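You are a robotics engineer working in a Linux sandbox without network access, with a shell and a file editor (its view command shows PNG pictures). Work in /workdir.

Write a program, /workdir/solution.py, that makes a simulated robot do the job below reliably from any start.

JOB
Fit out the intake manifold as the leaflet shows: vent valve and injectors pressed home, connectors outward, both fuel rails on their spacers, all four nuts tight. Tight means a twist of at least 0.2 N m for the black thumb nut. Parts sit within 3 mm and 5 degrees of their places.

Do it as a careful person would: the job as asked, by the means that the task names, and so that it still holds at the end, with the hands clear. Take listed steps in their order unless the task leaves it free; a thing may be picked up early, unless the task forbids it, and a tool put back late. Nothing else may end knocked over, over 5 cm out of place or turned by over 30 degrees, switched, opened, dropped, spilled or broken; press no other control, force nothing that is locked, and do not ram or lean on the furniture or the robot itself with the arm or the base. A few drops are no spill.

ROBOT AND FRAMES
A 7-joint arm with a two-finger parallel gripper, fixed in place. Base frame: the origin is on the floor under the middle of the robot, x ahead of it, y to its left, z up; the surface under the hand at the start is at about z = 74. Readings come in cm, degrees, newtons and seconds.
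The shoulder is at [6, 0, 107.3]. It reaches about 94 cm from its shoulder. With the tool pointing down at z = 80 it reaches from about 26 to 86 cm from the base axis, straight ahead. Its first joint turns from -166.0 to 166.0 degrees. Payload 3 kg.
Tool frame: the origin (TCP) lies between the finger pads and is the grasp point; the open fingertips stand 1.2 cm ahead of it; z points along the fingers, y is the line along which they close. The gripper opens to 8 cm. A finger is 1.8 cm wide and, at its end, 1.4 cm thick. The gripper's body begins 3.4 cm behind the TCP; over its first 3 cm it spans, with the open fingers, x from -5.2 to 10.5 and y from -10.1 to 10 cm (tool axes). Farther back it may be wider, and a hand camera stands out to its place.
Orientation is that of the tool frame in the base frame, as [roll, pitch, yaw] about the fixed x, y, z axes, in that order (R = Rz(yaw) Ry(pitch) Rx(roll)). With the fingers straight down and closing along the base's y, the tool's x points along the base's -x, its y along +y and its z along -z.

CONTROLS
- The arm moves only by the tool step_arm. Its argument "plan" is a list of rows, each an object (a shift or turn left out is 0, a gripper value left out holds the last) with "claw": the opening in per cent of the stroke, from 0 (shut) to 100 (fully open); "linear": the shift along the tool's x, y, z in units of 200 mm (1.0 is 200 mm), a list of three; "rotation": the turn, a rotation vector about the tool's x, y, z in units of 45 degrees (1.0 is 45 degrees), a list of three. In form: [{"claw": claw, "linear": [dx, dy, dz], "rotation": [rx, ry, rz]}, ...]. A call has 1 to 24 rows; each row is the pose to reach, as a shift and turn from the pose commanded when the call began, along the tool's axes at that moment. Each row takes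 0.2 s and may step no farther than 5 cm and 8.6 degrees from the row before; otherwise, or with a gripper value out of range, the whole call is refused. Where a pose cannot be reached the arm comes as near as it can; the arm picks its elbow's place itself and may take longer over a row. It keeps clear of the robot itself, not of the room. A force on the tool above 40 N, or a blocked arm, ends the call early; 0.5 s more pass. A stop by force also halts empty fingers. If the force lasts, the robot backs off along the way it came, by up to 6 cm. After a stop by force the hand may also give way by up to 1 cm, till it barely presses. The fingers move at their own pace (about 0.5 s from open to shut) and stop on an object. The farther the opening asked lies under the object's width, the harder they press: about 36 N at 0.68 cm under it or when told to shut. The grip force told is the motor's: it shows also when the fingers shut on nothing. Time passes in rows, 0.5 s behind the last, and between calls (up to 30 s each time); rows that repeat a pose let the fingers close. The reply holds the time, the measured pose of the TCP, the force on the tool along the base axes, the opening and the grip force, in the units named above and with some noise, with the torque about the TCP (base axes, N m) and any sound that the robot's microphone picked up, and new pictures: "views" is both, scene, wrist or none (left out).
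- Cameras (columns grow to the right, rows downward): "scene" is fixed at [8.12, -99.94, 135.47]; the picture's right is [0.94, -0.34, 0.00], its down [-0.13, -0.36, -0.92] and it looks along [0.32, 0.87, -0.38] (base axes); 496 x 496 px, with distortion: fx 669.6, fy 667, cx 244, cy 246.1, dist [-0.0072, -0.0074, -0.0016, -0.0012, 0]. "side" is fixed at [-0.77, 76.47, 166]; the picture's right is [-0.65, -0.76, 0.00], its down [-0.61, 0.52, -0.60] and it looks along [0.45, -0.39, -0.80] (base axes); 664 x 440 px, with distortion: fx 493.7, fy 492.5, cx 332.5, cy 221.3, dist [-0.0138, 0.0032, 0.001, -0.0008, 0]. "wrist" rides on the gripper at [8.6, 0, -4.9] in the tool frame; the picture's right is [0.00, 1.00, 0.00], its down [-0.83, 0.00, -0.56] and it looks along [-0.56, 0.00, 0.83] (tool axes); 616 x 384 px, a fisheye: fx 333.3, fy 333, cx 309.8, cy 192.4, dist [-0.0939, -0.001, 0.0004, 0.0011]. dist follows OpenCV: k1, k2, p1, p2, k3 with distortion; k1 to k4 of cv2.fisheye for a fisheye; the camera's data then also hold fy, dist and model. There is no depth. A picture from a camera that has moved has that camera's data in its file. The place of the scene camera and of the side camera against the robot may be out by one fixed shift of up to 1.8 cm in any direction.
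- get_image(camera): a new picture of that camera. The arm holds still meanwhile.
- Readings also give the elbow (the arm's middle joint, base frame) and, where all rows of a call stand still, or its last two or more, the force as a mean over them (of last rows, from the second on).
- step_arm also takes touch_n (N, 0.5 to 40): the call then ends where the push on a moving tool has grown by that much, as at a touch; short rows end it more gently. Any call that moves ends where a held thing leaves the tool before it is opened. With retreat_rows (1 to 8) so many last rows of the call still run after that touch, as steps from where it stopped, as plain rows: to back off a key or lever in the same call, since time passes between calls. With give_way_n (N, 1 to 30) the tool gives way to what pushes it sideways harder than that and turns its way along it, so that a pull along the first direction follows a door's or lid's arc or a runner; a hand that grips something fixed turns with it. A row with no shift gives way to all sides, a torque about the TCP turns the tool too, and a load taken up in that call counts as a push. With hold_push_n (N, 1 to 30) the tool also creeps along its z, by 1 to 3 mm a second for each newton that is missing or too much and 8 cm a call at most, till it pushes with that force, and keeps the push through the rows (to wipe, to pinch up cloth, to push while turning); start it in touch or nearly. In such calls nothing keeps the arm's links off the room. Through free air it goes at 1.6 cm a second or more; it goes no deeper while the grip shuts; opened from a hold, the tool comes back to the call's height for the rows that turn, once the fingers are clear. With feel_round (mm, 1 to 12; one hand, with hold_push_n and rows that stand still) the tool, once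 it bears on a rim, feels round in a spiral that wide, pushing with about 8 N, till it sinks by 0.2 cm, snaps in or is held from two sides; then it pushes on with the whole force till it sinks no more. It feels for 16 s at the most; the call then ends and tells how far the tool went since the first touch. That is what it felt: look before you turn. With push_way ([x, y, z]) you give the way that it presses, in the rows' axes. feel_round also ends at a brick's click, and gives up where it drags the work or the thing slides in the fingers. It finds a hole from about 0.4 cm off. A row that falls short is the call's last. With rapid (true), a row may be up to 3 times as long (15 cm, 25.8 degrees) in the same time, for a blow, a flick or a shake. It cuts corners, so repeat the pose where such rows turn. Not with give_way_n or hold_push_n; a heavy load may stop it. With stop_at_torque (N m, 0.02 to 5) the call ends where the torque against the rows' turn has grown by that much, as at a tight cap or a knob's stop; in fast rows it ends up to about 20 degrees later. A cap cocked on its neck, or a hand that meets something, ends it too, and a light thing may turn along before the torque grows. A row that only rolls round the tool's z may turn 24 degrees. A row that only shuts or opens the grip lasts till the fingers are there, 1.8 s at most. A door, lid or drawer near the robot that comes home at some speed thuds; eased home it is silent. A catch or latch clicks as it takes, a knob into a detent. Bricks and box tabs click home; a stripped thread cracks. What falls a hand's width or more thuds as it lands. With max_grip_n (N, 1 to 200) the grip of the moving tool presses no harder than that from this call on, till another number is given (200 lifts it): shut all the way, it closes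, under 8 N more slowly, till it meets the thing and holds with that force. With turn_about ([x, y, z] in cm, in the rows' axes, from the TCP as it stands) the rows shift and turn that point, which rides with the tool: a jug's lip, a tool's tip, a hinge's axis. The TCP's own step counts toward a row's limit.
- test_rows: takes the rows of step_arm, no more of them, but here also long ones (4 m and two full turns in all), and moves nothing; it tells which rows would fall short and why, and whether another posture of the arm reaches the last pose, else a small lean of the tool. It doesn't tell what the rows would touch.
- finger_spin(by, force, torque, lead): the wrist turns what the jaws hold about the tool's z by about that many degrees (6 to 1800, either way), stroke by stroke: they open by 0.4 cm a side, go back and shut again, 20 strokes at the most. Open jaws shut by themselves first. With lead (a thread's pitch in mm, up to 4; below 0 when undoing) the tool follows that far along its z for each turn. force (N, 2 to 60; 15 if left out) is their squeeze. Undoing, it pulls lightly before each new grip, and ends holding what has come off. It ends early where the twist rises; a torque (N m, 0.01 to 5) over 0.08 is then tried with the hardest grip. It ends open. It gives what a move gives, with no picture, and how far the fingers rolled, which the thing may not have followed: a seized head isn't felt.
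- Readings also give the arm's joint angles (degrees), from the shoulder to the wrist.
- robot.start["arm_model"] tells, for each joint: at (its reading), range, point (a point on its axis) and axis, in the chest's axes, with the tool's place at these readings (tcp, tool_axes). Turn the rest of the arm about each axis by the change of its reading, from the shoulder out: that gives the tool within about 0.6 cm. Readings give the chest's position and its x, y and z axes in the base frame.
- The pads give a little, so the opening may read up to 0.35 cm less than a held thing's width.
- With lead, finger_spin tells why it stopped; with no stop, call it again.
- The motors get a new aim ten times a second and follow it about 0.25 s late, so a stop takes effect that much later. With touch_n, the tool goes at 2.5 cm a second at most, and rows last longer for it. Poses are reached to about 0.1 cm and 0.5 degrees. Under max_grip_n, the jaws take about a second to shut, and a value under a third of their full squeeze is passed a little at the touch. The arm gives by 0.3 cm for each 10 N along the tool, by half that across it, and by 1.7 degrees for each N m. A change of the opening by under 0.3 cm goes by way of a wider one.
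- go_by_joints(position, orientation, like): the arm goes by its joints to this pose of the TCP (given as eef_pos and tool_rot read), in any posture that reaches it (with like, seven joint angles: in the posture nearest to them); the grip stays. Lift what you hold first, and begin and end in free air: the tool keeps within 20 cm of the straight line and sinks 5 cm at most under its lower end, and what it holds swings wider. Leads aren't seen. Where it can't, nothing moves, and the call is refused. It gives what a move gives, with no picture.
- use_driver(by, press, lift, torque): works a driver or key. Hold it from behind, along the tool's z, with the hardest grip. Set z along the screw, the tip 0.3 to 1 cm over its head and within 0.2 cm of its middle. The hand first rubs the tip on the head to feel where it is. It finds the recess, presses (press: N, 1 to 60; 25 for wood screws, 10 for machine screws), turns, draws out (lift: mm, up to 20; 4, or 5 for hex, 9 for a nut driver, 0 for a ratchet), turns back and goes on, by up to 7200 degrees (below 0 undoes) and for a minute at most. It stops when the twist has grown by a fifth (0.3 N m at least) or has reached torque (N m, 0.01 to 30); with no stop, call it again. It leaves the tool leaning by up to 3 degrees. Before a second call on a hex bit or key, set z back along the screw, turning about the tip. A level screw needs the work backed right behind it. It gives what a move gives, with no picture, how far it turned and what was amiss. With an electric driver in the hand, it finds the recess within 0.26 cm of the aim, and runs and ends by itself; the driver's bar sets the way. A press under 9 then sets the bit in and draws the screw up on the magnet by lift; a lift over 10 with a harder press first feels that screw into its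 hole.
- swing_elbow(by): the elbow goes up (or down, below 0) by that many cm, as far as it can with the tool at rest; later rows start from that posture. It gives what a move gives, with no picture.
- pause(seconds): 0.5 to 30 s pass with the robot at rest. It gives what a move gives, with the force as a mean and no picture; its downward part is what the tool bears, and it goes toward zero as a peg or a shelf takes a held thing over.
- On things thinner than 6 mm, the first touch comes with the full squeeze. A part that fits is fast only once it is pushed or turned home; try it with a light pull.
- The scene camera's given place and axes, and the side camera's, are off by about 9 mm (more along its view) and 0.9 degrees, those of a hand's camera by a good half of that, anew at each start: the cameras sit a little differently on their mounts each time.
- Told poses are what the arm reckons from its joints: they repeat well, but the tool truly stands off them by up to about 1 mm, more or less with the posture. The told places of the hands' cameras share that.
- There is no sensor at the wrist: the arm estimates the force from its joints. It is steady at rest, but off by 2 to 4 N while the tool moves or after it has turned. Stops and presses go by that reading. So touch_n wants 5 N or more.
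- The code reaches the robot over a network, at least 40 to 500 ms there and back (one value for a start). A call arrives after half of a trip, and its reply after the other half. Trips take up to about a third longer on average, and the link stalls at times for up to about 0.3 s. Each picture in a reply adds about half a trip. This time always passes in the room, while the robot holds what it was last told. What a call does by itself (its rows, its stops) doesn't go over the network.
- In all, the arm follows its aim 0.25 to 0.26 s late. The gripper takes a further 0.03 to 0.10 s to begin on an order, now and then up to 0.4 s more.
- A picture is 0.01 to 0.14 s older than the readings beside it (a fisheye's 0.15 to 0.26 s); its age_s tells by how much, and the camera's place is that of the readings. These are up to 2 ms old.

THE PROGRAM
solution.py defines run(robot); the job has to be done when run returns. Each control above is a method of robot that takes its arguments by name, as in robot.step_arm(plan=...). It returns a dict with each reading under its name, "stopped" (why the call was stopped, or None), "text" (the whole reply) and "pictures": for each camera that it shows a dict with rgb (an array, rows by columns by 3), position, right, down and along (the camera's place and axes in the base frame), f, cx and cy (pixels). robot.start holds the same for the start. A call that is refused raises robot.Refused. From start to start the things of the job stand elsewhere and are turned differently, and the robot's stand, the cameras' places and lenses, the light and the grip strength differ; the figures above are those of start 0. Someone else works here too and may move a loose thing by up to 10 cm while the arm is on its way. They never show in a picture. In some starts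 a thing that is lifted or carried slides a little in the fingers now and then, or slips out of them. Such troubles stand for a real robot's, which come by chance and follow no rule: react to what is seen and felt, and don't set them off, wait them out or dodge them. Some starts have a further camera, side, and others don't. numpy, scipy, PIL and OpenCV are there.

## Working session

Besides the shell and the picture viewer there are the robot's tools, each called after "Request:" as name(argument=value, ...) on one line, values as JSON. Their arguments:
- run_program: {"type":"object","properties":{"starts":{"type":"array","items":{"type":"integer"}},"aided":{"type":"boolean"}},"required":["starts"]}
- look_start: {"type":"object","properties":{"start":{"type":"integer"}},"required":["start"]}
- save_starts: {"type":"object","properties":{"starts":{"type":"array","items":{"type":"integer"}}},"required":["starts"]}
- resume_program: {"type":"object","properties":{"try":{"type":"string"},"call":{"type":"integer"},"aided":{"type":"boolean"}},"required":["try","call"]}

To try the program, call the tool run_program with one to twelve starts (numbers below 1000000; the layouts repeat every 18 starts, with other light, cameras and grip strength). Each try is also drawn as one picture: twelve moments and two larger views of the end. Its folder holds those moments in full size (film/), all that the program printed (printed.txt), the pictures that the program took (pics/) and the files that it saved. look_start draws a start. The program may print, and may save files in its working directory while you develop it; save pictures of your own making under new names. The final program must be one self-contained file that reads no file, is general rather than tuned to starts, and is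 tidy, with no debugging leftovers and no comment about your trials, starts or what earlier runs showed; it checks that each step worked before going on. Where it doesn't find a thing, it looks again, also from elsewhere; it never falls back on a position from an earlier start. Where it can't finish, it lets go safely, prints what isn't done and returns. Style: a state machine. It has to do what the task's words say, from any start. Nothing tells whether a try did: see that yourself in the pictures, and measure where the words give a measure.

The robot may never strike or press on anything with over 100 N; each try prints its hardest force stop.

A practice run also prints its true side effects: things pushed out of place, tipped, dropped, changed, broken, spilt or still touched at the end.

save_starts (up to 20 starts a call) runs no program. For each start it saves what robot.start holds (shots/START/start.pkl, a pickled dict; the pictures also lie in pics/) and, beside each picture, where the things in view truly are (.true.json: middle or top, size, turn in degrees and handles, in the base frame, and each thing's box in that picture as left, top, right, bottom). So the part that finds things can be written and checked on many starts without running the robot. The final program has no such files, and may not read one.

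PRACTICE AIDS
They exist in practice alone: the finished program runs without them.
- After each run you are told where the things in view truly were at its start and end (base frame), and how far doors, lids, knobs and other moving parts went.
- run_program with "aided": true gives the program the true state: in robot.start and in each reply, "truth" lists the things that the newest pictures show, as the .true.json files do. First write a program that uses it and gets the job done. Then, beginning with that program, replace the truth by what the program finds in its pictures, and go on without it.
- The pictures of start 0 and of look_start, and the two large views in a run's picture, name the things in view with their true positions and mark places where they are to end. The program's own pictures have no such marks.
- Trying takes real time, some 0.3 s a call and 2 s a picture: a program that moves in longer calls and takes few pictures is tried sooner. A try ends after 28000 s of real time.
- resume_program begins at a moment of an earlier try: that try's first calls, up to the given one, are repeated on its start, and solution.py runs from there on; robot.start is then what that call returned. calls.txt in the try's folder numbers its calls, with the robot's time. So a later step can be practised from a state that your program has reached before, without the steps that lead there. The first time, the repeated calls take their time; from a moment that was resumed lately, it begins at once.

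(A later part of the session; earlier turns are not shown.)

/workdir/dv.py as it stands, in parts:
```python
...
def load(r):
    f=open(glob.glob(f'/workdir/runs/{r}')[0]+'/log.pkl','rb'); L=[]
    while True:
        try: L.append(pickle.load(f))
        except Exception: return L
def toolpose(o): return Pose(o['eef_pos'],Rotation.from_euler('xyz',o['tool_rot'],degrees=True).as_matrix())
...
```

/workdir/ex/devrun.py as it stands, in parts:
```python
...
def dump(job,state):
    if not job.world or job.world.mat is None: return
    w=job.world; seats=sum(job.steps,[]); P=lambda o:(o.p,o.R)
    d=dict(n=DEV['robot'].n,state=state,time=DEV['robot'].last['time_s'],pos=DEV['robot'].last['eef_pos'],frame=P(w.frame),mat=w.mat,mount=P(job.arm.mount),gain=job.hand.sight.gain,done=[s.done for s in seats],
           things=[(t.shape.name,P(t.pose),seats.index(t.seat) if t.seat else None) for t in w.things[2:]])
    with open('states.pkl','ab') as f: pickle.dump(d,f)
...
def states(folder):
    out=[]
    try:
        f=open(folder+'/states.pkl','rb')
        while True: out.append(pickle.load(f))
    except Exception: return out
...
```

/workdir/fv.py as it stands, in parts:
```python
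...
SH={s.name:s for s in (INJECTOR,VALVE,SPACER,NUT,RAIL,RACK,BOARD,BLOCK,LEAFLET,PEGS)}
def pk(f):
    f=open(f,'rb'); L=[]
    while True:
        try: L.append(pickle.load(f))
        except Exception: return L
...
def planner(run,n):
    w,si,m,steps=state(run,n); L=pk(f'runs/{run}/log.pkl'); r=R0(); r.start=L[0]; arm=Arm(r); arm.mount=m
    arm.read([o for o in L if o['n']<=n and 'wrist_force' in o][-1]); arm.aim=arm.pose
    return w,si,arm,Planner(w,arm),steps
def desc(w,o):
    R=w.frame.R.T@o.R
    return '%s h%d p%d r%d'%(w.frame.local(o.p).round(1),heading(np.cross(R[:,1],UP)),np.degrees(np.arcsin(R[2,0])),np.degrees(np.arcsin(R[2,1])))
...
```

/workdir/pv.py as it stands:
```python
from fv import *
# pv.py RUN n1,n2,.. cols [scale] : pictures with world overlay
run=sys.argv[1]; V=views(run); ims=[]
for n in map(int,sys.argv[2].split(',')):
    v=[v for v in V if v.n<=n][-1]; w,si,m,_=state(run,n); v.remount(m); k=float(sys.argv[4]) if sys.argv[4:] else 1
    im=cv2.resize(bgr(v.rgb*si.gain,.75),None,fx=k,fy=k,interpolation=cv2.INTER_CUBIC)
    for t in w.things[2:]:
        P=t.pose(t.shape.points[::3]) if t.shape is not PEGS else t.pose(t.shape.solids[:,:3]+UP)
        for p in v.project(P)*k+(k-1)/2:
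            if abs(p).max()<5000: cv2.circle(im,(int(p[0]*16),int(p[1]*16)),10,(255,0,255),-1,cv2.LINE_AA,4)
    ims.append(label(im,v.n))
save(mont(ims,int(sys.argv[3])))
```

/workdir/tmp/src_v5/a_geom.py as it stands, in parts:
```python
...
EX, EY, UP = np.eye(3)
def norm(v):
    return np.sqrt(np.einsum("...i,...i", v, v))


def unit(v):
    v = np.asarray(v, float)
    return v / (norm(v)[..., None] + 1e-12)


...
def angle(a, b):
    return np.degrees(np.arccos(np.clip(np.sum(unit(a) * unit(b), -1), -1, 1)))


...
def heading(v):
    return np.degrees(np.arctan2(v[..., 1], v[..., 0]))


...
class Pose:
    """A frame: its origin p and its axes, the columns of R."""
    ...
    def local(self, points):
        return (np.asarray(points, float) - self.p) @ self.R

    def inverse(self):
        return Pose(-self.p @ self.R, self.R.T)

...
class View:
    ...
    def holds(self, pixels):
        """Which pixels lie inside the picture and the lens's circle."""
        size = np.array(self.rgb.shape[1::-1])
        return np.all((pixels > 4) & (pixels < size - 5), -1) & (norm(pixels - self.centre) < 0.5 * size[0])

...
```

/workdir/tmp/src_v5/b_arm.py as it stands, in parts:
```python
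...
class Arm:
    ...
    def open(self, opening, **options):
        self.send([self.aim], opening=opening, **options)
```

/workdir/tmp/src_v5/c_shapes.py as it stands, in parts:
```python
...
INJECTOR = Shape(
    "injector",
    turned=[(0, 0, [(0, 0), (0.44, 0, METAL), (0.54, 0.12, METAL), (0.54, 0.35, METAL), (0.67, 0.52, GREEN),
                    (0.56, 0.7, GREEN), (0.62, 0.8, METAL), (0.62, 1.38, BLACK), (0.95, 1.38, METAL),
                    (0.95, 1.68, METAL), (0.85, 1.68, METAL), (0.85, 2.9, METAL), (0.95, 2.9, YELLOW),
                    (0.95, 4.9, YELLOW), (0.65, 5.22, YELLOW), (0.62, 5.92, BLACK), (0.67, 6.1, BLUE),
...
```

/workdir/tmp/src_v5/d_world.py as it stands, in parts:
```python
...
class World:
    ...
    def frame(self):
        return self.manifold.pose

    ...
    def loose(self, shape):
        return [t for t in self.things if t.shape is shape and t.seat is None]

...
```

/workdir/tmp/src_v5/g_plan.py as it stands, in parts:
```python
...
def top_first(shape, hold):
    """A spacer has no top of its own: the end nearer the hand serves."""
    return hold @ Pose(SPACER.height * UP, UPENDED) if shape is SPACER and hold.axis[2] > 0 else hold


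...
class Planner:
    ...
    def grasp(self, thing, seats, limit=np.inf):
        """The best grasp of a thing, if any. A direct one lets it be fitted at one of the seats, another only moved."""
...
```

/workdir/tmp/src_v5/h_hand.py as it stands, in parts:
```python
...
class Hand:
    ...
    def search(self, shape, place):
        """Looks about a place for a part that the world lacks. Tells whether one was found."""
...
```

```bash
cd /workdir && cat > mkh.py <<'E'
from fv import *
import glob
out=[]
for d in sorted(glob.glob('runs/01[56]_*')+glob.glob('runs/028_*')+glob.glob('runs/029_*')+glob.glob('runs/03?_*')):
    run=d[5:]
    if not os.path.exists(d+'/fits.pkl'): continue
    L=pk(d+'/log.pkl'); B={o['n']:o for o in L}; F=pk(d+'/fits.pkl'); D=pk(d+'/states.pkl')
    conf=None; prev=None
    for n,k,nm,p,R in F:
        if nm=='fuel rail': continue
        if k.startswith('confirm'):
            g=[o for o in L if o['n']>n and o.get('args',{}).get('max_grip_n')==200]
            if not g: continue
            pick=top_first(SH[nm],toolpose(g[0]).inverse()@Pose(p,R)); prev=pick; righted=0; idx=0
        if k.startswith('hold') and prev is not None:
            o=B[n]; est=toolpose(o).inverse()@Pose(p,R)
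            if o['tag']=='RIGHT': righted+=1
            c=Pose(p,R)(SH[nm].middle); l=[t for t in o.get('truth') or [] if nm in t['name'] and norm(t['centre']-c)<2]
            if l and 'wrist' in o.get('pictures',{}):
                t=min(l,key=lambda t:norm(t['centre']-c)); st=([D[0]]+[x for x in D if x['n']<=n])[-1]
                out.append(dict(run=run,n=n,nm=nm,tag=o['tag'],o={k:o[k] for k in('eef_pos','tool_rot','finger_gap','grip_force')},pic=o['pictures']['wrist'],t=t,st=st,pick=(pick.p,pick.R),prev=(prev.p,prev.R),est=(est.p,est.R),righted=righted,idx=idx))
            prev=est; idx+=o['tag']=='FIT'
pickle.dump(out,open('tmp/holds.pkl','wb')); print(len(out))
E
time python3 mkh.py; cat > h1.py <<'E'
from fv import *
H=pickle.load(open('tmp/holds.pkl','rb'))
rows=[]
for h in H:
    if h['nm']=='injector' and h['tag']=='FIT' and h['idx']==0:
        T=toolpose(h['o']); cl=heading(T.R[:,1]); w90=lambda a:(a+45)%90-45
        f=lambda k:w90(heading((T@Pose(*h[k])).R[:,0])-cl)
        rows.append((h['o']['finger_gap']>3,h['righted']>0,h['run'],h['n'],h['o']['finger_gap'],h['o']['grip_force'],w90(h['t']['yaw']-cl),f('est'),f('pick'),h['t']['tilt']))
for a in (0,1):
  for r in (0,1):
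    print('across',a,'righted',r); print('; '.join('%.2f/%.0f T%.0f E%.0f P%.0f'%x[4:9] for x in rows if x[:2]==(a,r)))
E
python3 h1.py
```

```text
540
across 0 righted 0
1.81/22 T-11 E-20 P-20; 1.83/22 T-8 E-20 P-20
across 0 righted 1
1.83/21 T12 E11 P8; 1.81/35 T-11 E0 P-5; 1.64/25 T1 E-3 P0; 1.78/33 T-8 E-8 P-4; 1.80/32 T-11 E-10 P-2; 1.78/39 T11 E6 P8; 1.80/43 T-11 E-14 P-10; 1.80/26 T-12 E-15 P-7; 1.84/26 T3 E1 P-0; 1.82/26 T11 E10 P8; 1.80/21 T-11 E-6 P-6; 1.84/21 T-3 E-7 P-0; 1.81/42 T11 E5 P8
across 1 righted 0
3.46/39 T1 E-2 P0; 3.45/43 T1 E-2 P0; 3.50/26 T0 E-1 P0; 3.49/21 T-0 E1 P0; 3.48/42 T-0 E-3 P-0; 3.48/42 T0 E-2 P0
across 1 righted 1
3.48/20 T-0 E2 P0; 3.48/20 T-0 E-0 P26; 3.51/19 T7 E7 P-26; 3.48/20 T0 E2 P36; 3.48/20 T0 E-0 P21; 3.54/19 T11 E13 P28; 3.48/20 T0 E-0 P9; 3.48/22 T-1 E-3 P23; 3.48/22 T-1 E1 P-24; 3.48/21 T0 E-1 P29; 3.46/22 T-0 E1 P-19; 3.48/22 T-0 E-1 P5; 3.48/21 T-1 E2 P28; 3.48/22 T-0 E1 P27; 3.48/21 T-0 E1 P29; 3.56/21 T11 E8 P26; 3.50/21 T2 E1 P-28; 3.54/21 T10 E12 P29; 3.49/21 T0 E-1 P-42; 3.46/21 T-0 E-1 P-0; 3.48/21 T-0 E0 P41; 3.46/21 T-1 E0 P0; 3.47/37 T0 E-2 P20; 3.43/37 T0 E3 P42; 3.54/37 T9 E6 P14; 3.47/37 T0 E3 P27; 3.43/36 T-0 E0 P24; 3.43/37 T0 E2 P27; 3.50/36 T22 E24 P37; 3.54/37 T13 E15 P30; 3.46/32 T0 E2 P29; 3.53/32 T15 E15 P-44; 3.48/32 T-0 E-1 P-1; 3.48/33 T0 E-1 P11; 3.46/32 T-0 E-3 P40; 3.53/32 T11 E13 P23; 3.46/32 T-0 E-1 P-42; 3.56/24 T11 E12 P28; 3.46/23 T-0 E1 P26; 3.55/24 T8 E10 P-41; 3.48/24 T-0 E2 P28; 3.47/23 T-0 E1 P28; 3.52/23 T24 E25 P20; 3.48/24 T0 E-2 P-30; 3.45/30 T0 E-4 P-4; 3.45/30 T-1 E2 P24; 3.48/31 T-0 E2 P25; 3.45/30 T0 E-1 P-39; 3.54/30 T-10 E-9 P-37; 3.45/30 T0 E-1 P5; 3.48/42 T1 E-2 P18; 3.44/40 T-0 E-3 P43; 3.48/41 T0 E11 P26; 3.48/41 T0 E3 P26; 3.48/38 T-0 E-0 P-41; 3.50/40 T-5 E-8 P42; 3.52/41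 T11 E12 P27; 3.52/40 T7 E6 P3; 3.44/33 T-0 E-3 P45; 3.45/33 T-0 E-2 P42; 3.55/34 T11 E12 P15; 3.51/33 T4 E6 P-28; 3.46/34 T0 E0 P28; 3.46/26 T-0 E-3 P15; 3.46/26 T-0 E-3 P28; 3.46/26 T0 E-3 P29; 3.45/25 T-0 E1 P29; 3.55/27 T-11 E-10 P-26; 3.46/26 T-0 E-1 P-35; 3.55/26 T-10 E-14 P-24; 3.46/26 T0 E0 P30; 3.46/36 T-0 E4 P27; 3.46/37 T0 E2 P9; 3.46/36 T-0 E-1 P23; 3.43/36 T-0 E2 P-20; 3.46/36 T-0 E3 P29; 3.46/35 T-0 E2 P18; 3.41/39 T32 E30 P7; 3.52/39 T12 E9 P21; 3.50/40 T3 E4 P-34; 3.52/39 T-19 E-18 P-21; 3.45/40 T-0 E-0 P16; 3.37/39 T36 E36 P15; 3.49/33 T0 E-3 P20; 3.55/31 T11 E13 P26; 3.46/32 T1 E-0 P26; 3.52/32 T4 E3 P-40; 3.49/32 T-0 E-1 P21; 3.46/32 T-0 E-1 P14; 3.55/32 T11 E13 P25; 3.46/32 T0 E-1 P1; 3.54/39 T17 E18 P25; 3.46/39 T-0 E3 P27; 3.46/39 T0 E1 P-33; 3.45/38 T0 E1 P19; 3.45/40 T0 E-1 P-43; 3.54/39 T-11 E-12 P-27; 3.46/39 T-0 E-2 P-29; 3.45/38 T0 E2 P11; 3.49/24 T0 E0 P-43; 3.47/24 T-0 E3 P13; 3.47/24 T0 E1 P29; 3.55/24 T10 E8 P26; 3.54/24 T-11 E-9 P-36; 3.45/28 T0 E-3 P23; 3.48/28 T-0 E-3 P22; 3.45/28 T-0 E0 P43; 3.45/28 T-0 E1 P10; 3.45/28 T-0 E-1 P43; 3.55/28 T11 E13 P25; 3.55/28 T19 E19 P23; 3.45/28 T-0 E3 P10; 3.46/24 T0 E4 P31; 3.46/24 T0 E-3 P28; 3.40/24 T34 E36 P8; 3.46/24 T0 E3 P29; 3.50/25 T2 E1 P-38; 3.46/24 T-0 E-1 P5; 3.47/22 T-0 E3 P-23; 3.55/23 T10 E9 P28; 3.48/22 T-0 E2 P24; 3.52/22 T3 E4 P44; 3.48/22 T0 E3 P1; 3.48/23 T0 E-1 P-3; 3.56/23 T10 E13 P26; 3.48/22 T-0 E2 P15; 3.46/20 T-0 E-2 P21; 3.49/20 T0 E2 P29; 3.56/20 T11 E12 P25; 3.46/20 T0 E2 P15; 3.49/20 T-0 E-8 P-14; 3.54/20 T7 E5 P15; 3.48/20 T-0 E-1 P28; 3.48/20 T-0 E-3 P28; 3.48/20 T1 E-0 P15; 3.48/20 T-0 E0 P-5; 3.48/20 T-0 E-0 P24; 3.48/20 T-0 E-0 P-15; 3.48/21 T0 E3 P29; 3.46/38 T0 E3 P27; 3.53/39 T12 E12 P9; 3.51/39 T7 E7 P-39; 3.46/38 T-0 E3 P10; 3.51/38 T11 E12 P-26; 3.47/35 T0 E-2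 P27; 3.45/35 T1 E1 P33; 3.45/35 T-0 E2 P10; 3.45/35 T0 E-1 P-12; 3.47/35 T0 E2 P1; 3.54/35 T12 E14 P16; 3.47/35 T0 E3 P17; 3.51/21 T-0 E-4 P41; 3.48/21 T0 E-3 P-10; 3.48/21 T0 E4 P27; 3.48/21 T0 E-2 P-39; 3.51/21 T0 E-1 P13; 3.48/22 T-0 E1 P44; 3.48/21 T-0 E1 P27
real	0m6.128s
user	0m3.560s
sys	0m2.433s
```

```bash
cd /workdir && cat > h2.py <<'E'
from fv import *
H=pickle.load(open('tmp/holds.pkl','rb'))
for nm in ('vent valve','spacer','nut','injector'):
  for r in (0,1):
    rows=[]
    for h in H:
        if h['nm']==nm and h['tag']=='FIT' and h['idx']==0 and (h['righted']>0)==r:
            T=toolpose(h['o']); t=min(h['t']['tilt'],180-h['t']['tilt']); row=[t]
            for k in('prev','est'):
                P=T@Pose(*h[k]); row+=[angle(P.axis,UP)]; e=h['t']['centre']-P(SH[nm].middle); a=unit(np.cross(T.R[:,1],UP)); row+=[e@a,e@T.R[:,1],e[2]]
            rows.append(row)
    if rows:
        R=np.array(rows); print(nm,'righted',r,len(R)); print(' true tilt/est tilt',' '.join('%.0f/%.0f'%(a,b) for a,b in R[:60,[0,5]]))
        for s,c in (('prev',slice(2,5)),('est',slice(6,9))): print(' ',s,np.median(R[:,c],0),R[:,c].std(0),1.48*np.median(abs(R[:,c]-np.median(R[:,c],0)),0))
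E
python3 h2.py
```

```text
spacer righted 0 66
 true tilt/est tilt 1/1 0/1 1/3 0/2 0/0 0/0 0/0 1/1 3/1 0/2 1/5 0/0 0/0 1/2 0/1 0/0 0/3 1/1 1/1 0/0 0/1 1/1 1/1 0/0 1/1 0/0 0/1 1/1 0/1 1/2 1/1 1/1 1/3 0/0 0/0 0/0 0/1 0/0 0/0 1/0 0/0 1/6 1/2 0/2 0/1 1/1 0/1 1/1 0/0 1/1 0/3 1/1 0/7 1/2 0/0 1/1 0/0 0/1 1/1 0/0
  prev [ 0.03 -0.01 -0.01] [0.07 0.09 0.13] [0.07 0.06 0.07]
  est [ 0.03 -0.04  0.03] [0.07 0.06 0.06] [0.06 0.06 0.06]
spacer righted 1 9
 true tilt/est tilt 1/2 2/1 8/2 0/0 9/7 7/2 2/3 10/1 6/1
  prev [-0.3  -0.01  0.14] [0.29 0.07 0.42] [0.13 0.06 0.07]
  est [-0.27 -0.05  0.18] [0.23 0.07 0.44] [0.17 0.08 0.09]
nut righted 0 33
 true tilt/est tilt 1/1 1/1 1/1 0/1 0/0 0/0 1/1 1/1 1/1 0/1 1/1 1/1 1/1 0/1 1/0 1/0 1/0 1/0 1/1 0/0 0/0 0/0 0/0 0/0 0/0 2/19 0/0 0/1 1/2 0/0 1/1 1/1 1/0
  prev [0.03 0.02 0.  ] [0.09 0.1  0.06] [0.07 0.1  0.06]
  est [ 0.01 -0.04  0.02] [0.08 0.06 0.07] [0.07 0.06 0.05]
injector righted 0 8
 true tilt/est tilt 1/2 1/1 0/1 1/2 1/1 1/1 1/1 1/3
  prev [ 0.    0.   -0.03] [0.06 0.07 0.05] [0.05 0.08 0.07]
  est [-0.02 -0.03  0.03] [0.06 0.08 0.07] [0.08 0.06 0.07]
injector righted 1 171
 true tilt/est tilt 1/1 0/0 3/0 1/1 0/1 1/0 0/0 3/1 1/1 1/1 0/0 0/0 2/1 1/1 1/0 1/1 3/1 2/0 0/0 2/0 1/0 1/0 1/1 2/0 1/0 2/0 2/0 0/0 0/0 0/1 0/0 1/0 1/0 2/1 2/1 1/1 2/0 0/0 2/1 1/0 2/1 0/1 2/0 1/0 0/0 0/0 0/0 1/0 1/1 3/2 1/1 1/1 1/1 2/0 1/1 2/1 1/1 3/0 1/0 2/0
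  prev [-0.03 -0.05  0.09] [0.15 0.07 0.14] [0.17 0.06 0.15]
  est [-0.02 -0.04  0.1 ] [0.12 0.06 0.12] [0.12 0.06 0.12]
```

```bash
cd /workdir && python3 ls.py 028_start118 395:418 n | cut -c1-170;  python3 ls.py 028_start118 575:650 v | cut -c1-190
```

```text
hold .81 [-.99 .05 .67] slant -29.6 [1.64 17.63] at [20.7 -.1 9.] t25 TRUE [1.45 -.13 -.84] t36 y140.0/-17
== FIT spacer t=1079
placing c0.7 [-11.18 7.8 9.] [-11. 8.3 12.5] h-115 p29 r0
hold .82 [-1.03 .08 .7] slant -28.8 [.05 .84] at [-11.2 7.7 16.7] t1 TRUE [1.48 -.15 -.87] t10 y-161.0/45
line up [-.03 -.08 -.01] [.07 .84]
line err [.01 -. .06] [.1 .23 -.]
home False [.04 .04 3.72]
placing c0.7 [-11.18 7.8 9.] [-10.8 8.2 12.5] h-145 p28 r0
hold .83 [-1.01 .07 .67] slant -29.2 [.04 .44] at [-11.2 7.8 16.8] t0 TRUE [1.47 -.11 -.89] t11 y169.0/15
line up [-.04 -.05 -.01] [.08 .44]
line err [-.09 -.03 -.01] [.04 -.05 .1]
home False [-.03 -. 3.78]
placing c0.7 [-11.18 7.8 9.] [-10.6 7.9 12.5] h-175 p29 r0
hold .82 [-1. .06 .68] slant -29.7 [.02 .54] at [-11.2 7.8 16.7] t1 TRUE [1.39 -.08 -.93] t11 y139.0/-15
line up [-.01 -.04 -.01] [.03 .53]
line err [. .05 -.03] [-.29 -.2 -.3]
home False [-.03 -.01 3.76]
== MOVE_ASIDE spacer t=1122

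  #575 7P p=[44.16 -8.8 97.97] F=[.3 2.2 1.2] gap=7.95/0
  #576 10P p=[52.47 -10.75 97.88] F=[-.6 4.5 3.2] gap=7.95/0
check .72 [-.01 -.08 -.22] [. -.1 .] at [-11.2 -7.7 13.4] t0 TRUE [.07 -.05 -.1] t0 y47.0/90
== CHOOSE nut t=2027
== PICK nut t=2027
  #577 15P p=[37.64 -42.58 82.85] F=[-.7 2.4 2.2] gap=4.05/0
confirm 3 .79 [.08 16.08] at [21.6 -18.3 .8] t1
grasp c0.1 w2.6/4.0 True [21.7 -18.3 1.8] h90 p0 r0
  #578 6 p=[37.56 -42.67 82.86] F=[-1.3 2.3 1.8] gap=4.05/0
  #579 15 {touch_n: 7} p=[37.57 -42.55 75.88] F=[1.5 .2 1.4] gap=4.05/0
  #580 1 {max_grip_n: 200} p=[37.58 -42.55 75.88] F=[1.2 .4 1.4] gap=2.49/21
  #581 4 p=[37.54 -42.51 78.83] F=[.2 -.4 -.6] gap=2.49/21
== RIGHT nut t=2040
== FIT nut t=2040
placing c0.0 [11.18 7.8 12.8] [11.2 7.8 14.7] h123 p0 r0
  #582 22 p=[60.99 -32.05 92.0] F=[-1.0 -1.0 -1.4] gap=2.49/21
  #583 3 p=[63.69 -32.12 92.6] F=[.1 -.5 -1.5] gap=2.49/21
  #584 5P p=[63.68 -32.13 91.08] F=[1.0 -.9 -.4] gap=2.49/21
hold .86 [-.04 .05 .02] slant .1 [.09 .6] at [11.1 7.7 16.] t1
line up [-.04 -.04 -.01] [.12 .59]
  #585 3 p=[63.65 -32.2 90.7] F=[1.1 -.4 -.7] gap=2.49/21
line err [-.04 .01 -.] [-.07 .04 -.14]
  #586 10 {touch_n: 5} p=[63.66 -32.18 89.46] F=[.1 -.7 .8] gap=2.49/20
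home True [-.03 .03 .76]
  #587 1 p=[63.66 -32.18 89.47] F=[-.1 -.7 .7] gap=3.39/0
  #588 4 p=[63.65 -32.17 95.05] F=[-.7 -.4 -1.4] gap=3.39/0
== TIGHTEN nut t=2058
  #589 4 p=[63.71 -32.11 92.13] F=[-1.1 -.1 .3] gap=3.90/0
  #590 6 {touch_n: 7} p=[63.69 -32.12 89.63] F=[.4 -.3 -.1] gap=3.90/0
  #591 finger_spin {by: 1800 force: 15 torque: .3 lead: 1.0} p=[63.75 -32.18 89.49] F=[1.4 3.4 1.3] gap=3.87/0 {fingers rolled: 1090.0 strokes: 7}
  #592 finger_spin {by: 1800 force: 15 torque: .3 lead: 1.0} p=[63.78 -32.18 89.32] F=[.9 2.8 1.0] gap=3.87/0 {fingers rolled: 1070.0 strokes: 7}
  #593 finger_spin {by: 1800 force: 15 torque: .3 lead: 1.0} p=[63.9 -32.09 89.44] F=[.7 3.0 .8] gap=3.93/0 {fingers rolled: 900.0 strokes: 6}
  #594 finger_spin {by: 1800 force: 15 torque: .3 lead: 1.0} p=[63.72 -32.21 89.41] F=[1.0 3.7 2.7] gap=3.90/0 {fingers rolled: 900.0 strokes: 6}
  #595 finger_spin {by: 1800 force: 15 torque: .3 lead: 1.0} p=[63.79 -32.11 89.37] F=[.0 2.5 1.9] gap=3.90/0 {fingers rolled: 730.0 strokes: 7}
  #596 finger_spin {by: 1800 force: 15 torque: .3 lead: 1.0} p=[63.8 -32.14 89.4] F=[1.7 3.3 1.7] gap=3.90/0 {fingers rolled: 900.0 strokes: 6}
  #597 finger_spin {by: 1800 force: 15 torque: .3 lead: 1.0} p=[63.74 -32.19 89.41] F=[.6 2.9 1.1] gap=3.90/0 {fingers rolled: 720.0 strokes: 7}
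  #598 finger_spin {by: 1800 force: 15 torque: .3 lead: 1.0} p=[63.84 -32.09 89.42] F=[.2 3.0 2.3] gap=3.90/0 {fingers rolled: 730.0 strokes: 7}
  #599 finger_spin {by: 1800 force: 15 torque: .3 lead: 1.0} p=[63.65 -32.25 89.44] F=[.8 2.1 1.0] gap=3.87/0 {fingers rolled: 720.0 strokes: 8}
  #600 finger_spin {by: 1800 force: 15 torque: .3 lead: 1.0} p=[63.65 -32.37 89.43] F=[.5 4.1 2.4] gap=3.90/0 {fingers rolled: 1080.0 strokes: 7}
spun False [] None [-.09 -.27 1.14]
  #601 4 p=[63.62 -32.33 94.39] F=[1.4 2.9 .9] gap=3.90/0
== CHECK nut t=2694
  #602 go_by_joints p=[60.16 -30.1 98.02] F=[.6 1.5 -1.0] gap=3.90/0
  #603 5P p=[60.16 -30.11 98.01] F=[.4 2.0 -.6] gap=8.01/0
  #604 9P p=[65.99 -33.35 98.48] F=[.1 1.1 1.4] gap=8.01/0
check .67 [.03 .07 -.22] [. -.3 -.] at [11.2 7.9 13.4] t0
== TIGHTEN nut t=2702
  #605 7 p=[63.72 -32.14 91.4] F=[.6 .2 1.7] gap=3.90/0
  #606 6 {touch_n: 7} p=[63.72 -32.17 88.91] F=[-.8 1.6 -.1] gap=3.90/0
  #607 finger_spin {by: 90 force: 60 torque: .3 lead: 1.0} p=[63.76 -32.17 88.86] F=[-.7 3.5 .2] gap=3.93/0 {fingers rolled: 90.0 strokes: 3}
  #608 finger_spin {by: 1800 force: 15 torque: .3 lead: 1.0} p=[63.62 -32.23 89.26] F=[.3 2.6 -.6] gap=4.02/0 {fingers rolled: 940.0 strokes: 6}
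  #609 finger_spin {by: 1800 force: 15 torque: .3 lead: 1.0} p=[63.58 -32.24 89.37] F=[-.5 2.7 .2] gap=3.90/0 {fingers rolled: 900.0 strokes: 6}
  #610 finger_spin {by: 1800 force: 15 torque: .3 lead: 1.0} p=[63.76 -32.17 89.43] F=[1.0 3.0 .1] gap=3.90/0 {fingers rolled: 900.0 strokes: 6}
  #611 finger_spin {by: 1800 force: 15 torque: .3 lead: 1.0} p=[63.72 -32.12 89.4] F=[-.8 1.0 -.3] gap=3.90/0 {fingers rolled: 816.0 strokes: 7}
  #612 finger_spin {by: 1800 force: 15 torque: .3 lead: 1.0} p=[63.64 -32.23 89.41] F=[-.9 2.5 1.0] gap=3.90/0 {fingers rolled: 980.0 strokes: 6}
  #613 finger_spin {by: 1800 force: 15 torque: .3 lead: 1.0} p=[63.66 -32.34 89.44] F=[.1 3.2 .3] gap=3.90/0 {fingers rolled: 730.0 strokes: 7}
  #614 finger_spin {by: 1800 force: 15 torque: .3 lead: 1.0} p=[63.54 -32.42 89.39] F=[-.2 2.9 .6] gap=3.90/0 {fingers rolled: 900.0 strokes: 6}
  #615 finger_spin {by: 1800 force: 15 torque: .3 lead: 1.0} p=[63.68 -32.1 89.4] F=[.6 2.5 .8] gap=3.90/0 {fingers rolled: 1080.0 strokes: 7}
  #616 finger_spin {by: 1800 force: 15 torque: .3 lead: 1.0} p=[63.79 -32.17 89.38] F=[-.5 3.3 .3] gap=3.90/0 {fingers rolled: 1080.0 strokes: 7}
spun False [] None [.05 -.07 1.09]
  #617 4 p=[63.79 -32.12 94.37] F=[.2 2.6 .1] gap=3.90/0
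== CHECK nut t=3300
  #618 go_by_joints p=[60.18 -30.06 98.04] F=[1.0 .2 -2.5] gap=3.90/0
  #619 5P p=[60.17 -30.16 97.99] F=[.9 .4 -1.8] gap=8.01/0
  #620 9P p=[65.95 -33.42 98.43] F=[-.4 .8 -.1] gap=8.01/0
check .66 [.02 .1 -.23] [.1 . -.1] at [11.2 7.9 13.4] t0
== TIGHTEN nut t=3309
  #621 7 p=[63.69 -32.12 91.37] F=[.4 1.1 -.3] gap=3.90/0
  #622 6 {touch_n: 7} p=[63.72 -32.15 88.83] F=[.6 -.1 -.3] gap=3.90/0
  #623 finger_spin {by: 90 force: 60 torque: .3 lead: 1.0} p=[63.76 -32.15 88.88] F=[-.2 1.7 -.6] gap=4.02/0 {fingers rolled: 90.0 strokes: 2}
  #624 finger_spin {by: 1800 force: 15 torque: .3 lead: 1.0} p=[63.71 -32.16 89.16] F=[.5 1.0 -1.0] gap=3.99/0 {fingers rolled: 820.0 strokes: 7}
  #625 finger_spin {by: 1800 force: 15 torque: .3 lead: 1.0} p=[63.69 -32.22 89.43] F=[-.3 3.3 .8] gap=3.90/0 {fingers rolled: 1020.0 strokes: 7}
  #626 finger_spin {by: 1800 force: 15 torque: .3 lead: 1.0} p=[63.74 -32.2 89.42] F=[.2 3.4 .9] gap=3.90/0 {fingers rolled: 910.0 strokes: 8}
  #627 finger_spin {by: 1800 force: 15 torque: .3 lead: 1.0} p=[63.66 -32.34 89.42] F=[-1.6 2.2 1.0] gap=3.90/0 {fingers rolled: 900.0 strokes: 6}
  #628 finger_spin {by: 1800 force: 15 torque: .3 lead: 1.0} p=[63.72 -32.22 89.4] F=[-.2 3.0 .3] gap=3.90/0 {fingers rolled: 900.0 strokes: 6}
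  #629 finger_spin {by: 1800 force: 15 torque: .3 lead: 1.0} p=[63.5 -29.54 89.11] F=[.2 1.3 -1.3] gap=0.00/16 the grip shut on nothing {fingers rolled: 312.0 strokes: 3
spun False [] the grip shut on nothing [-.24 2.56 .82]
  #630 4 p=[63.52 -29.45 94.05] F=[-.4 .6 -1.2] gap=0.00/16
== CHECK nut t=3699
  #631 9P p=[60.22 -30.1 98.01] F=[.3 1.0 -2.7] gap=8.01/0
  #632 9P p=[65.97 -33.31 98.44] F=[.1 -.3 .1] gap=8.01/0
check .69 [.03 .07 -.22] [-.2 -.2 .2] at [11.2 7.9 13.4] t0
== TIGHTEN nut t=3705
  #633 7 p=[63.72 -32.05 91.34] F=[-.8 .3 .5] gap=3.90/0
  #634 6 {touch_n: 7} p=[63.77 -32.07 88.9] F=[.3 -1.2 -.7] gap=3.90/0
  #635 finger_spin {by: 90 force: 60 torque: .3 lead: 1.0} p=[63.73 -32.18 88.93] F=[-.3 1.5 -.2] gap=3.93/0 {fingers rolled: 90.0 strokes: 3}
  #636 finger_spin {by: 1800 force: 15 torque: .3 lead: 1.0} p=[63.49 -32.31 89.14] F=[1.0 1.7 -.8] gap=3.99/0 {fingers rolled: 940.0 strokes: 6}
  #637 finger_spin {by: 1800 force: 15 torque: .3 lead: 1.0} p=[63.77 -32.18 89.13] F=[.3 2.2 -.7] gap=3.90/0 {fingers rolled: 900.0 strokes: 6}
  #638 finger_spin {by: 1800 force: 15 torque: .3 lead: 1.0} p=[63.73 -32.14 89.08] F=[-.5 .4 -1.7] gap=3.87/0 it turns too hard or the strokes slip at about .28 N m {
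  #639 finger_spin {by: 90 force: 60 torque: .3 lead: 1.0} p=[63.75 -32.2 89.13] F=[.8 1.8 .0] gap=3.87/0 {fingers rolled: 90.0 strokes: 2}
  #640 finger_spin {by: 1800 force: 15 torque: .3 lead: 1.0} p=[63.75 -32.13 89.22] F=[.4 1.7 -.5] gap=3.96/0 {fingers rolled: 672.0 strokes: 6}
  #641 finger_spin {by: 1800 force: 15 torque: .3 lead: 1.0} p=[63.71 -32.2 89.31] F=[-.6 1.9 -.3] gap=3.90/0 {fingers rolled: 950.0 strokes: 6}
  #642 finger_spin {by: 1800 force: 15 torque: .3 lead: 1.0} p=[63.79 -32.17 89.4] F=[-.1 1.8 .0] gap=3.96/0 {fingers rolled: 720.0 strokes: 7}
  #643 finger_spin {by: 1800 force: 15 torque: .3 lead: 1.0} p=[63.06 -32.11 89.63] F=[-.1 1.0 .0] gap=2.49/12 the arm has no room for the strokes {fingers rolled: 240.
spun False [] the arm has no room for the strokes [-.68 -.01 1.34]
  #644 4 p=[62.95 -32.11 90.73] F=[.2 2.7 2.4] gap=0.00/16 row 3: the held thing left the tool; the commanded pose is
SETBACK stopped in row 3: the held thing left the tool; the commanded pose is now the measured one
== RECOVER nut t=4129
  #645 1 p=[62.98 -32.08 90.64] F=[.4 2.4 1.8] gap=0.99/0
  #646 3 p=[63.03 -32.07 94.66] F=[-.7 1.9 -1.6] gap=0.99/0
== CHECK nut t=4131
  #647 23 p=[60.29 -30.09 97.94] F=[-1.0 -.5 -2.3] gap=8.01/0
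  #648 3P p=[60.26 -30.09 97.95] F=[-.8 -.8 -2.1] gap=8.01/0
  #649 9P p=[66.06 -33.29 98.45] F=[-.4 .6 .4] gap=8.01/0
check .68 [.03 .11 -.11] [.3 .3 -.1] at [11.2 7.9 13.5] t0
== TIGHTEN nut t=4141
  #650 8 p=[63.81 -32.04 91.34] F=[-.8 -.2 -1.2] gap=3.87/0
```

```bash
cd /workdir && cat > fs.py <<'E'
from fv import *
import glob,re
for d in sorted(glob.glob('runs/%s*'%sys.argv[1])):
    L=pk(d+'/log.pkl'); s=''; 
    for a,o in zip(L,L[1:]):
        if o.get('call')=='finger_spin':
            if a.get('call')!='finger_spin': s+='\n  %d z%.2f:'%(o['n'],a['eef_pos'][2])
            st=o['stopped'] or ''; m=re.search('about ([0-9.]+)',st)
            s+=' %s%d>%.2f%s'%('H' if o['args']['force']>20 else '',o['fingers rolled'],o['eef_pos'][2],'(%s)'%m[1] if m else '!' if 'rose' in st else '[%s]'%st[4:16] if st else '')
    print(d,max(o.get('grip_force',0) for o in L),s[:1150])
E
python3 fs.py 028
```

```text
runs/028_start108 25.6 
runs/028_start109 26.8 
  528 z89.69: 980>89.50 900>89.21 287>89.14(0.29) H77>89.14!
  549 z89.56: 1020>89.26 900>88.96 261>88.83!
  570 z89.66: 1020>89.40 900>89.13 261>89.09(0.25) H90>89.08 940>89.08 787>89.11!
  594 z89.75: 1060>89.53 900>89.33 261>89.24(0.28) H90>89.28 710>89.35 720>89.32 761>89.36!
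  608 z88.95: H2>88.94!
  616 z88.90: H90>88.91 900>88.86 776>88.80!
  627 z89.04: H23>89.09!
  635 z88.85: H90>88.88 950>89.12 221>89.13!
runs/028_start113 24.6 
  524 z89.48: 1040>89.31 890>89.17 246>89.13(0.23) H90>89.14 920>89.15 631>89.14!
  547 z89.67: 1000>89.30 1070>88.94 286>88.94(0.28) H39>88.94!
  568 z89.67: 970>89.48 900>89.25 374>89.12(0.28) H90>89.09 790>89.14 580>89.17(0.26) H90>89.18 461>89.13(0.28) H90>89.15 950>89.17
  584 z88.86: H90>88.87 635>89.22!
  604 z89.65: 1100>89.45 900>89.20 257>89.15!
  614 z88.89: H38>88.89!
  622 z88.84: H90>88.87 930>89.04 636>89.12 896>89.20 644>89.21(0.28) H90>89.22 960>89.25 721>89.22 420>89.25 988>89.21
  637 z88.83: H90>88.85 687>88.97 980>89.12 900>89.22 720>89.13 427>89.12!
  650 z88.91: H90>88.91 55>88.94!
  659 z88.86: H90>88.88 910>89.16 262>89.17!
runs/028_start114 21.9 
  577 z89.33: 300>89.13[arm has no r]
  587 z89.27: 690>88.99 569>88.79 756>88.63 688>88.62 878>88.64 395>88.75 718>88.55 672>88.60 493>88.63 473>88.84
  638 z89.48: 1120>89.17 900>89.00 632>89.14(0.26) H90>89.13 920>89.25 195>89.34(0.29) H90>89.35 970>89.41 580>89.44(0.25) H90>89.42
  653 z88.92: H90>88.93 940>89.14 900>89.21 900>89.30 900>89.29 900>89.47 900>89.52 910>89.45 900>89.50 449>89.39(0.26)
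  680 z89.77: 990>89.50 1080>89.15 120>89.12!
  700 z89.83: 1050>89.38 1080>89.10 245>89.14!
  711 z88.92: H90>88.95 920>88.95 637>89.04 536>89.08(0.28) H90>89.11 426>89.13(0.25) H90>89.13 569>89.17!
  727 z88.89: H90>88.90 910>89.26 900>89.41 900>89.51 730>89.49 134>89.44!
  740 z88.95: H90>88.93 900>89.10 900>89.41 279>89.37(0.24) H90>89.37 247>89.36(0.20) H90>89.37 950>89.37 890>89.39 910>89.46
  756 z88.86: H90>88.85 581>89.23!
runs/028_start118 21.9 
  564 z89.73: 1110>89.43 900>89.21 631>89.08(0.27) H90>89.09 950>89.09 220>89.09(0.26) H90>89.09 940>89.27 900>89.21 266>89.19!
  591 z89.63: 1090>89.49 1070>89.32 900>89.44 900>89.41 730>89.37 900>89.40 720>89.41 730>89.42 720>89.44 1080>89.43
  607 z88.91: H90>88.86 940>89.26 900>89.37 900>89.43 816>89.40 980>89.41 730>89.44 900>89.39 1080>89.40 1080>89.38
  623 z88.83: H90>88.88 820>89.16 1020>89.43 910>89.42 900>89.42 900>89.40 312>89.11[grip shut on]
  635 z88.90: H90>88.93 940>89.14 900>89.13 71>89.08(0.28) H90>89.13 672>89.22 950>89.31 720>89.40 240>89.63[arm has no r]
  652 z88.78: H90>88.80 820>89.11 890>89.37 900>89.42 900>89.42 900>89.38 900>89.41 551>89.44 1080>89.49 1080>89.43
  680 z89.70: 1030>89.56 1080>89.41 451>89.37(0.27) H90>89.37 940>89.35 580>89.36(0.26) H90>89.31 930>89.41 580>89.38(0.29) H90>89.39
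  696 z88.88: H90>88.85 132>88.90(0.28) H90>88.98 580>89.05(0.27) H90>89.07 930>89.10 235>89.10!
  720 z89.49: 1030>89.24 900>89.07 250>89.09(0.24) H90>89.11 940>89.19 900>89.34 230>89.37(0.26) H90>89.38 230>89.40!
  737 z88.91: H90>88.91 950>89.18 900>89.14 271>89.13!
  751 z88.81: H90>88.80 594>88.93!
  760 z88.8
runs/028_start119 42.7 
  514 z89.53: 960>89.21 900>88.90 554>88.73!
  534 z89.76: 1030>89.42 900>89.20 364>89.15!
  555 z89.39: 1050>88.98 890>88.82 287>88.76!
  576 z89.84: 1010>89.64 930>89.38 272>89.24!
  587 z88.89: H1>88.89!
  595 z88.93: H8>88.94!
  603 z88.82: H1>88.84!
  611 z88.92: H2>88.94!
runs/028_start121 38.9 
runs/028_start122 22.7 
  467 z89.42: 1070>89.09 1080>88.81 380>88.74!
  488 z89.31: 1030>89.17 900>89.00 415>88.95!
  508 z89.46: 990>89.25 1080>88.98 109>88.94(0.28) H82>88.92!
  529 z89.64: 1090>89.50 1090>89.14 184>89.14!
  540 z88.78: H2>88.81!
  548 z88.86: H90>88.87 920>89.19 791>89.35 152>89.42(0.26) H90>89.41 930>89.42 900>89.55 1080>89.55 209>89.44(0.25) H90>89.43
  563 z88.83: H90>88.85 511>88.95!
  572 z88.88: H2>88.86!
  580 z88.87: H90>88.84 226>89.01!
```

```bash
cd /workdir && python3 ls.py 028_start121 0:900 s | cut -c1-420; python3 ls.py 028_start121 116:130 v | cut -c1-170; cat t11.py; cat ex/e9.py; head -30 ex/e_rail.py
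```

```text
 LOCATE SURVEY
14 val .86[35. 13.9 2.1] t0 c0.0 p0 >c0.0 H.89/1 felt [-.03 .04 -.06] snap C.92 [-.04 .04 .02] [-.2 -.2 .2]
35 inj .65[-17.5 15.1 .9] t91 c2.9 p0 H.87/22 >c1.0 H.85/22 [-.06 .15 -.21] snap C.72 [-.08 .03 -.17] [-.2 .1 1.5] y91.0/-89
61 inj .73[-20.1 -18.4 1.] t90 c4.1 p19r-4 H.76/-28 >c1.0 H.83/-28 [.01 -.01 -.09] snap C.73 [.07 -.07 -.13] [-.4 -.1 -1.2] y-91.0/89
87 inj .70[-35. -16.9 .9] t89 c4.2 p0r-4 H.75/-25 >c1.2 H.84/-25 [-. .03 -.06] snap C.73 [-.05 .02 -.13] [.1 -.1 -.8] y88.0/-91
115 inj .66[-27.2 29.3 .9] t90 c3.1 p9r-5 | SETBACK the injector slipped out SEARCH
132 inj .76[-9. -14.7 .9] t90 c10.6 p0 MOVE_ASIDE SEARCH
146 inj .66[-44. -6.1 .9] t90 c2.5 p0 H.87/20 H.81/2 >c0.3 H.81/2 [-.05 .08 -.21] snap C.74 [-.05 .01 -.15] [-.3 -.2 .2] y91.0/-90
179 inj .73[-24.4 12.9 1.] t90 c9.2 p9 MOVE_ASIDE SEARCH
191 inj .72[-44. 5.9 .7] t90 c2.3 p0r-3 H.79/-22 >c0.5 H.83/-22 [.01 .03 -.08] snap C.73 [-.05 -.03 -.1] [-.1 .9 -3.4] y-92.0/87 ADJUST C.72 [-. -.1 -.14] [-.3 .4 .1] y-89.0/90 ADJUST C.72 [.03 -.09 -.12] [-.5 .5 .3] y-89.0/90
242 inj .67[-10.2 16. .9] t90 c8.8 p0 MOVE_ASIDE SEARCH
256 inj .00[-43.8 6. .9] t89 .28/1[-42.4 8.7 3.3] t0 SEARCH
261 inj .73[-48. 14.6 .7] t90 c1.9 p0 H.78/-20 >c1.3 H.84/-20 [.06 .04 -.2] snap C.70 [-.01 -.05 -.21] [-.3 .5 -1.8] y-92.0/88 ADJUST C.71 [.01 -.03 -.14] [-.1 .1 .] y-90.0/90
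300 inj .74[-36.2 10.8 .9] t89 c9.1 p0 MOVE_ASIDE SEARCH
312 inj .73[-46. -5.8 .7] t90 c1.9 p0r1 H.79/-17 >c0.6 H.82/-18 felt [. .11 -.11] snap C.72 [.04 -.06 -.15] [-.3 . -3.3] y-93.0/87 ADJUST C.72 [.05 -.07 -.19] [-.3 . -.1] y-90.0/90
349 spa .81[21.5 -4.4 1.5] t0 c10.8 p19 MOVE_ASIDE | SETBACK the spacer slipped out SEARCH
361 inj .71[22.2 2.3 1.] t91
362 spa .64[26.8 -.4 2.2] t1 c8.1 p9 MOVE_ASIDE SEARCH
374 spa .87[25.5 -5.9 1.4] t90 c10.6 p0 MOVE_ASIDE SEARCH SURVEY
404 inj .72[22.2 2.4 .9] t90 SURVEY
420 inj .73[22.2 2.3 .9] t91 SURVEY LEAVE

  #116 20P p=[79.23 21.75 82.65] F=[2.7 -3.7 .4] gap=5.00/0
confirm 3 .66 [.06 .44] at [-27.2 29.3 .9] t90 TRUE [-.07 -.09 -.02] t90 y7.0/-174
grasp c3.1 w3.6/5.0 True [-26.5 29.2 1.8] h-173 p9 r-5
  #117 4 p=[79.33 21.66 82.59] F=[3.3 -4.9 -.1] gap=5.00/0
  #118 15 {touch_n: 7} p=[80.13 20.53 75.78] F=[-2.3 1.8 2.7] gap=5.00/0
  #119 1 {max_grip_n: 200} p=[80.08 20.53 75.75] F=[-1.3 2.0 2.1] gap=3.42/38
  #120 4 p=[80.12 20.52 78.74] F=[-3.4 1.5 -2.5] gap=3.42/38
== RIGHT injector t=316
  #121 24 p=[50.9 -.42 86.53] F=[-3.0 4.6 -1.5] gap=3.42/38
  #122 17 p=[51.99 -27.36 86.14] F=[-2.2 3.7 -.5] gap=3.35/38
  #123 3 {max_grip_n: 3} p=[51.99 -27.35 86.13] F=[-2.5 4.2 -.2] gap=3.43/4
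  #124 18 {touch_n: 14} p=[51.99 -27.31 84.7] F=[-.4 1.4 -.8] gap=2.41/0 row 6: the held thing left the tool; the commanded pose is
  #125 1 {max_grip_n: 200} p=[51.99 -27.33 84.68] F=[-.6 1.2 -.8] gap=0.00/29
  #126 5P p=[51.95 -28.14 86.0] F=[.5 1.7 -2.4] gap=0.00/29
SETBACK the injector slipped out
== RECOVER injector t=332
  #127 1 p=[51.95 -28.14 86.0] F=[.4 1.8 -2.5] gap=1.00/0
  #128 4 p=[52.04 -28.11 91.57] F=[-.6 1.4 -1.2] gap=1.00/0
== SEARCH injector t=334
  #129 go_by_joints p=[52.55 -27.54 94.68] F=[-.2 1.1 -.8] gap=1.00/0
  #130 5P p=[52.55 -27.54 94.67] F=[-.2 .6 -.9] gap=8.01/0
from fv import *
run=sys.argv[1]
for n in map(int,sys.argv[2:]):
    w,si,m,steps=state(run,n); print(n,[(t.shape.name[:9],w.frame.local(t.middle).round(1).tolist()) for t in w.things[2:] if t.seat is None])
    print(' mat',w.frame.local(np.c_[w.mat,np.zeros(len(w.mat))])[:,:2].round(0).tolist()[::3])
def run(robot):
    robot,job=setup(robot,'016_start11',493); arm,hand,w,pl=job.arm,job.hand,job.world,job.planner
    rail=min(w.loose(RAIL),key=lambda t:norm(t.middle-arm.pose.p)); hand.part=rail; hand.hold=Pose(*pickle.load(open('/workdir/tmp/hold11.pkl','rb')))
    w.loose(NUT)[3].pose=w.frame@Pose([48,-12.7,0])
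    try:
        goal=w.frame@Pose(DROP[:3],turn(UP,180+DROP[3]))@hand.hold.inverse()
        hand.travel(goal,rest=1); arm.open(3.5); arm.move(arm.aim.shifted(3*UP)); arm.grip()
        job.thing=rail; job.bound_for=job.seats; job.locate=lambda:State.RECOVER; job.inspected=True
        ch=job.choose
        def choose():
            job.inspected=True
            return State.LEAVE if job.seats[0].shape is NUT or job.tries[State.PICK]>5 or job.tries[State.SURVEY]>0 else ch()
        job.choose=choose
        job.run()
    except Exception: print(traceback.format_exc(),file=LOG); print(traceback.format_exc()[-600:])
def setup(robot,run,n):
    robot=DEV['robot']=Rec(robot); job=DEV['job']=Job(robot)
    d=[d for d in states('/workdir/runs/'+run) if d['n']<=n][-1]; restore(job,d); robot.n=n
    return robot,job
def lastfit(run,n,kind):
    f=open(f'/workdir/runs/{run}/fits.pkl','rb'); L=[]
    try:
        while True: L.append(pickle.load(f))
    except Exception: pass
    x=[x for x in L if x[0]<=n and x[1].startswith(kind)][-1]
    f=open(f'/workdir/runs/{run}/log.pkl','rb')
    while True:
        o=pickle.load(f)
        if o['n']==x[0]: break
    return Pose(o["eef_pos"], Rotation.from_euler("xyz", o["tool_rot"], degrees=True).as_matrix()).inverse()@Pose(x[3],x[4])
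```

```bash
cd /workdir && python3 t11.py 028_start121 420; python3 pv.py 028_start121 404,420 2
```

```text
420 [('leaflet', [-0.1, 34.6, 13.0]), ('fuel rail', [-22.8, 21.2, 1.2]), ('fuel rail', [29.8, 21.3, 1.2]), ('injector ', [-31.5, -2.0, 0.9]), ('peg board', [30.5, -2.0, 0.4]), ('valve blo', [40.9, -2.0, 0.9]), ('pegs', [30.5, -2.0, 1.4]), ('injector', [22.2, 2.3, 0.9]), ('spacer', [42.0, -10.3, 1.5]), ('spacer', [17.2, 16.2, 1.5]), ('spacer', [42.1, 5.9, 1.5]), ('spacer', [36.4, 15.3, 0.8]), ('nut', [10.7, -14.7, 0.8]), ('nut', [31.0, -17.0, 0.8]), ('nut', [27.7, 13.1, 0.8]), ('nut', [48.5, 5.8, 0.8])]
 mat [[58.0, -22.0], [58.0, 46.0], [-59.0, 40.0], [-58.0, -21.0]]
```

View /workdir/v/a.png

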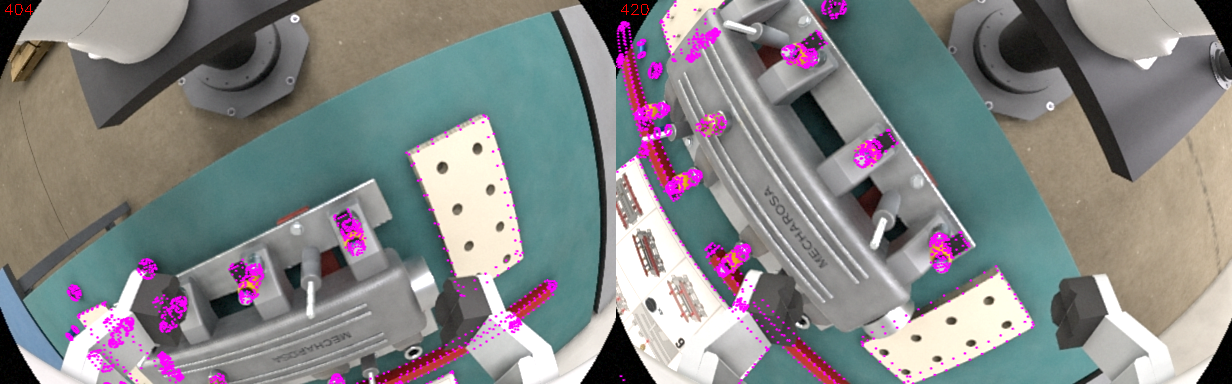

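```bash
cd /workdir && python3 pv.py 028_start121 131,361 2; cat > g25.py <<'E'
from fv import *
w,si,arm,pl,steps=planner('028_start121',420)
t=w.loose(INJECTOR)[0]; print(w.frame.local(t.pose.p),(w.frame.R.T@t.pose.R).round(2))
import time
for k in range(2):
    t0=time.time(); g=pl.grasp(t,[s for s in steps[1] if not s.done]); print(time.time()-t0, g and (g.cost,g.width,g.opening,desc(w,g.pose)))
    F=[f for f in pk('runs/028_start121/fits.pkl') if f[1]=='confirm'][-1]; t.pose=Pose(F[3],F[4]); print(w.frame.local(t.pose.p),(w.frame.R.T@t.pose.R).round(2))
E
python3 g25.py
```

```text
[21.06 -0.88  1.11] [[ 0.18  0.98  0.1 ]
 [-0.01 -0.1   0.99]
 [ 0.98 -0.18 -0.01]]
1.6376349925994873 (np.float64(17.491344728876555), np.float64(5.237943891694034), 7.4, '[21.2  1.7  2.2] h14 p29 r0')
[21.02 -0.86  1.12] [[ 0.18  0.98  0.1 ]
 [-0.01 -0.1   1.  ]
 [ 0.98 -0.18 -0.01]]
1.692934274673462 None
[21.02 -0.86  1.12] [[ 0.18  0.98  0.1 ]
 [-0.01 -0.1   1.  ]
 [ 0.98 -0.18 -0.01]]
```

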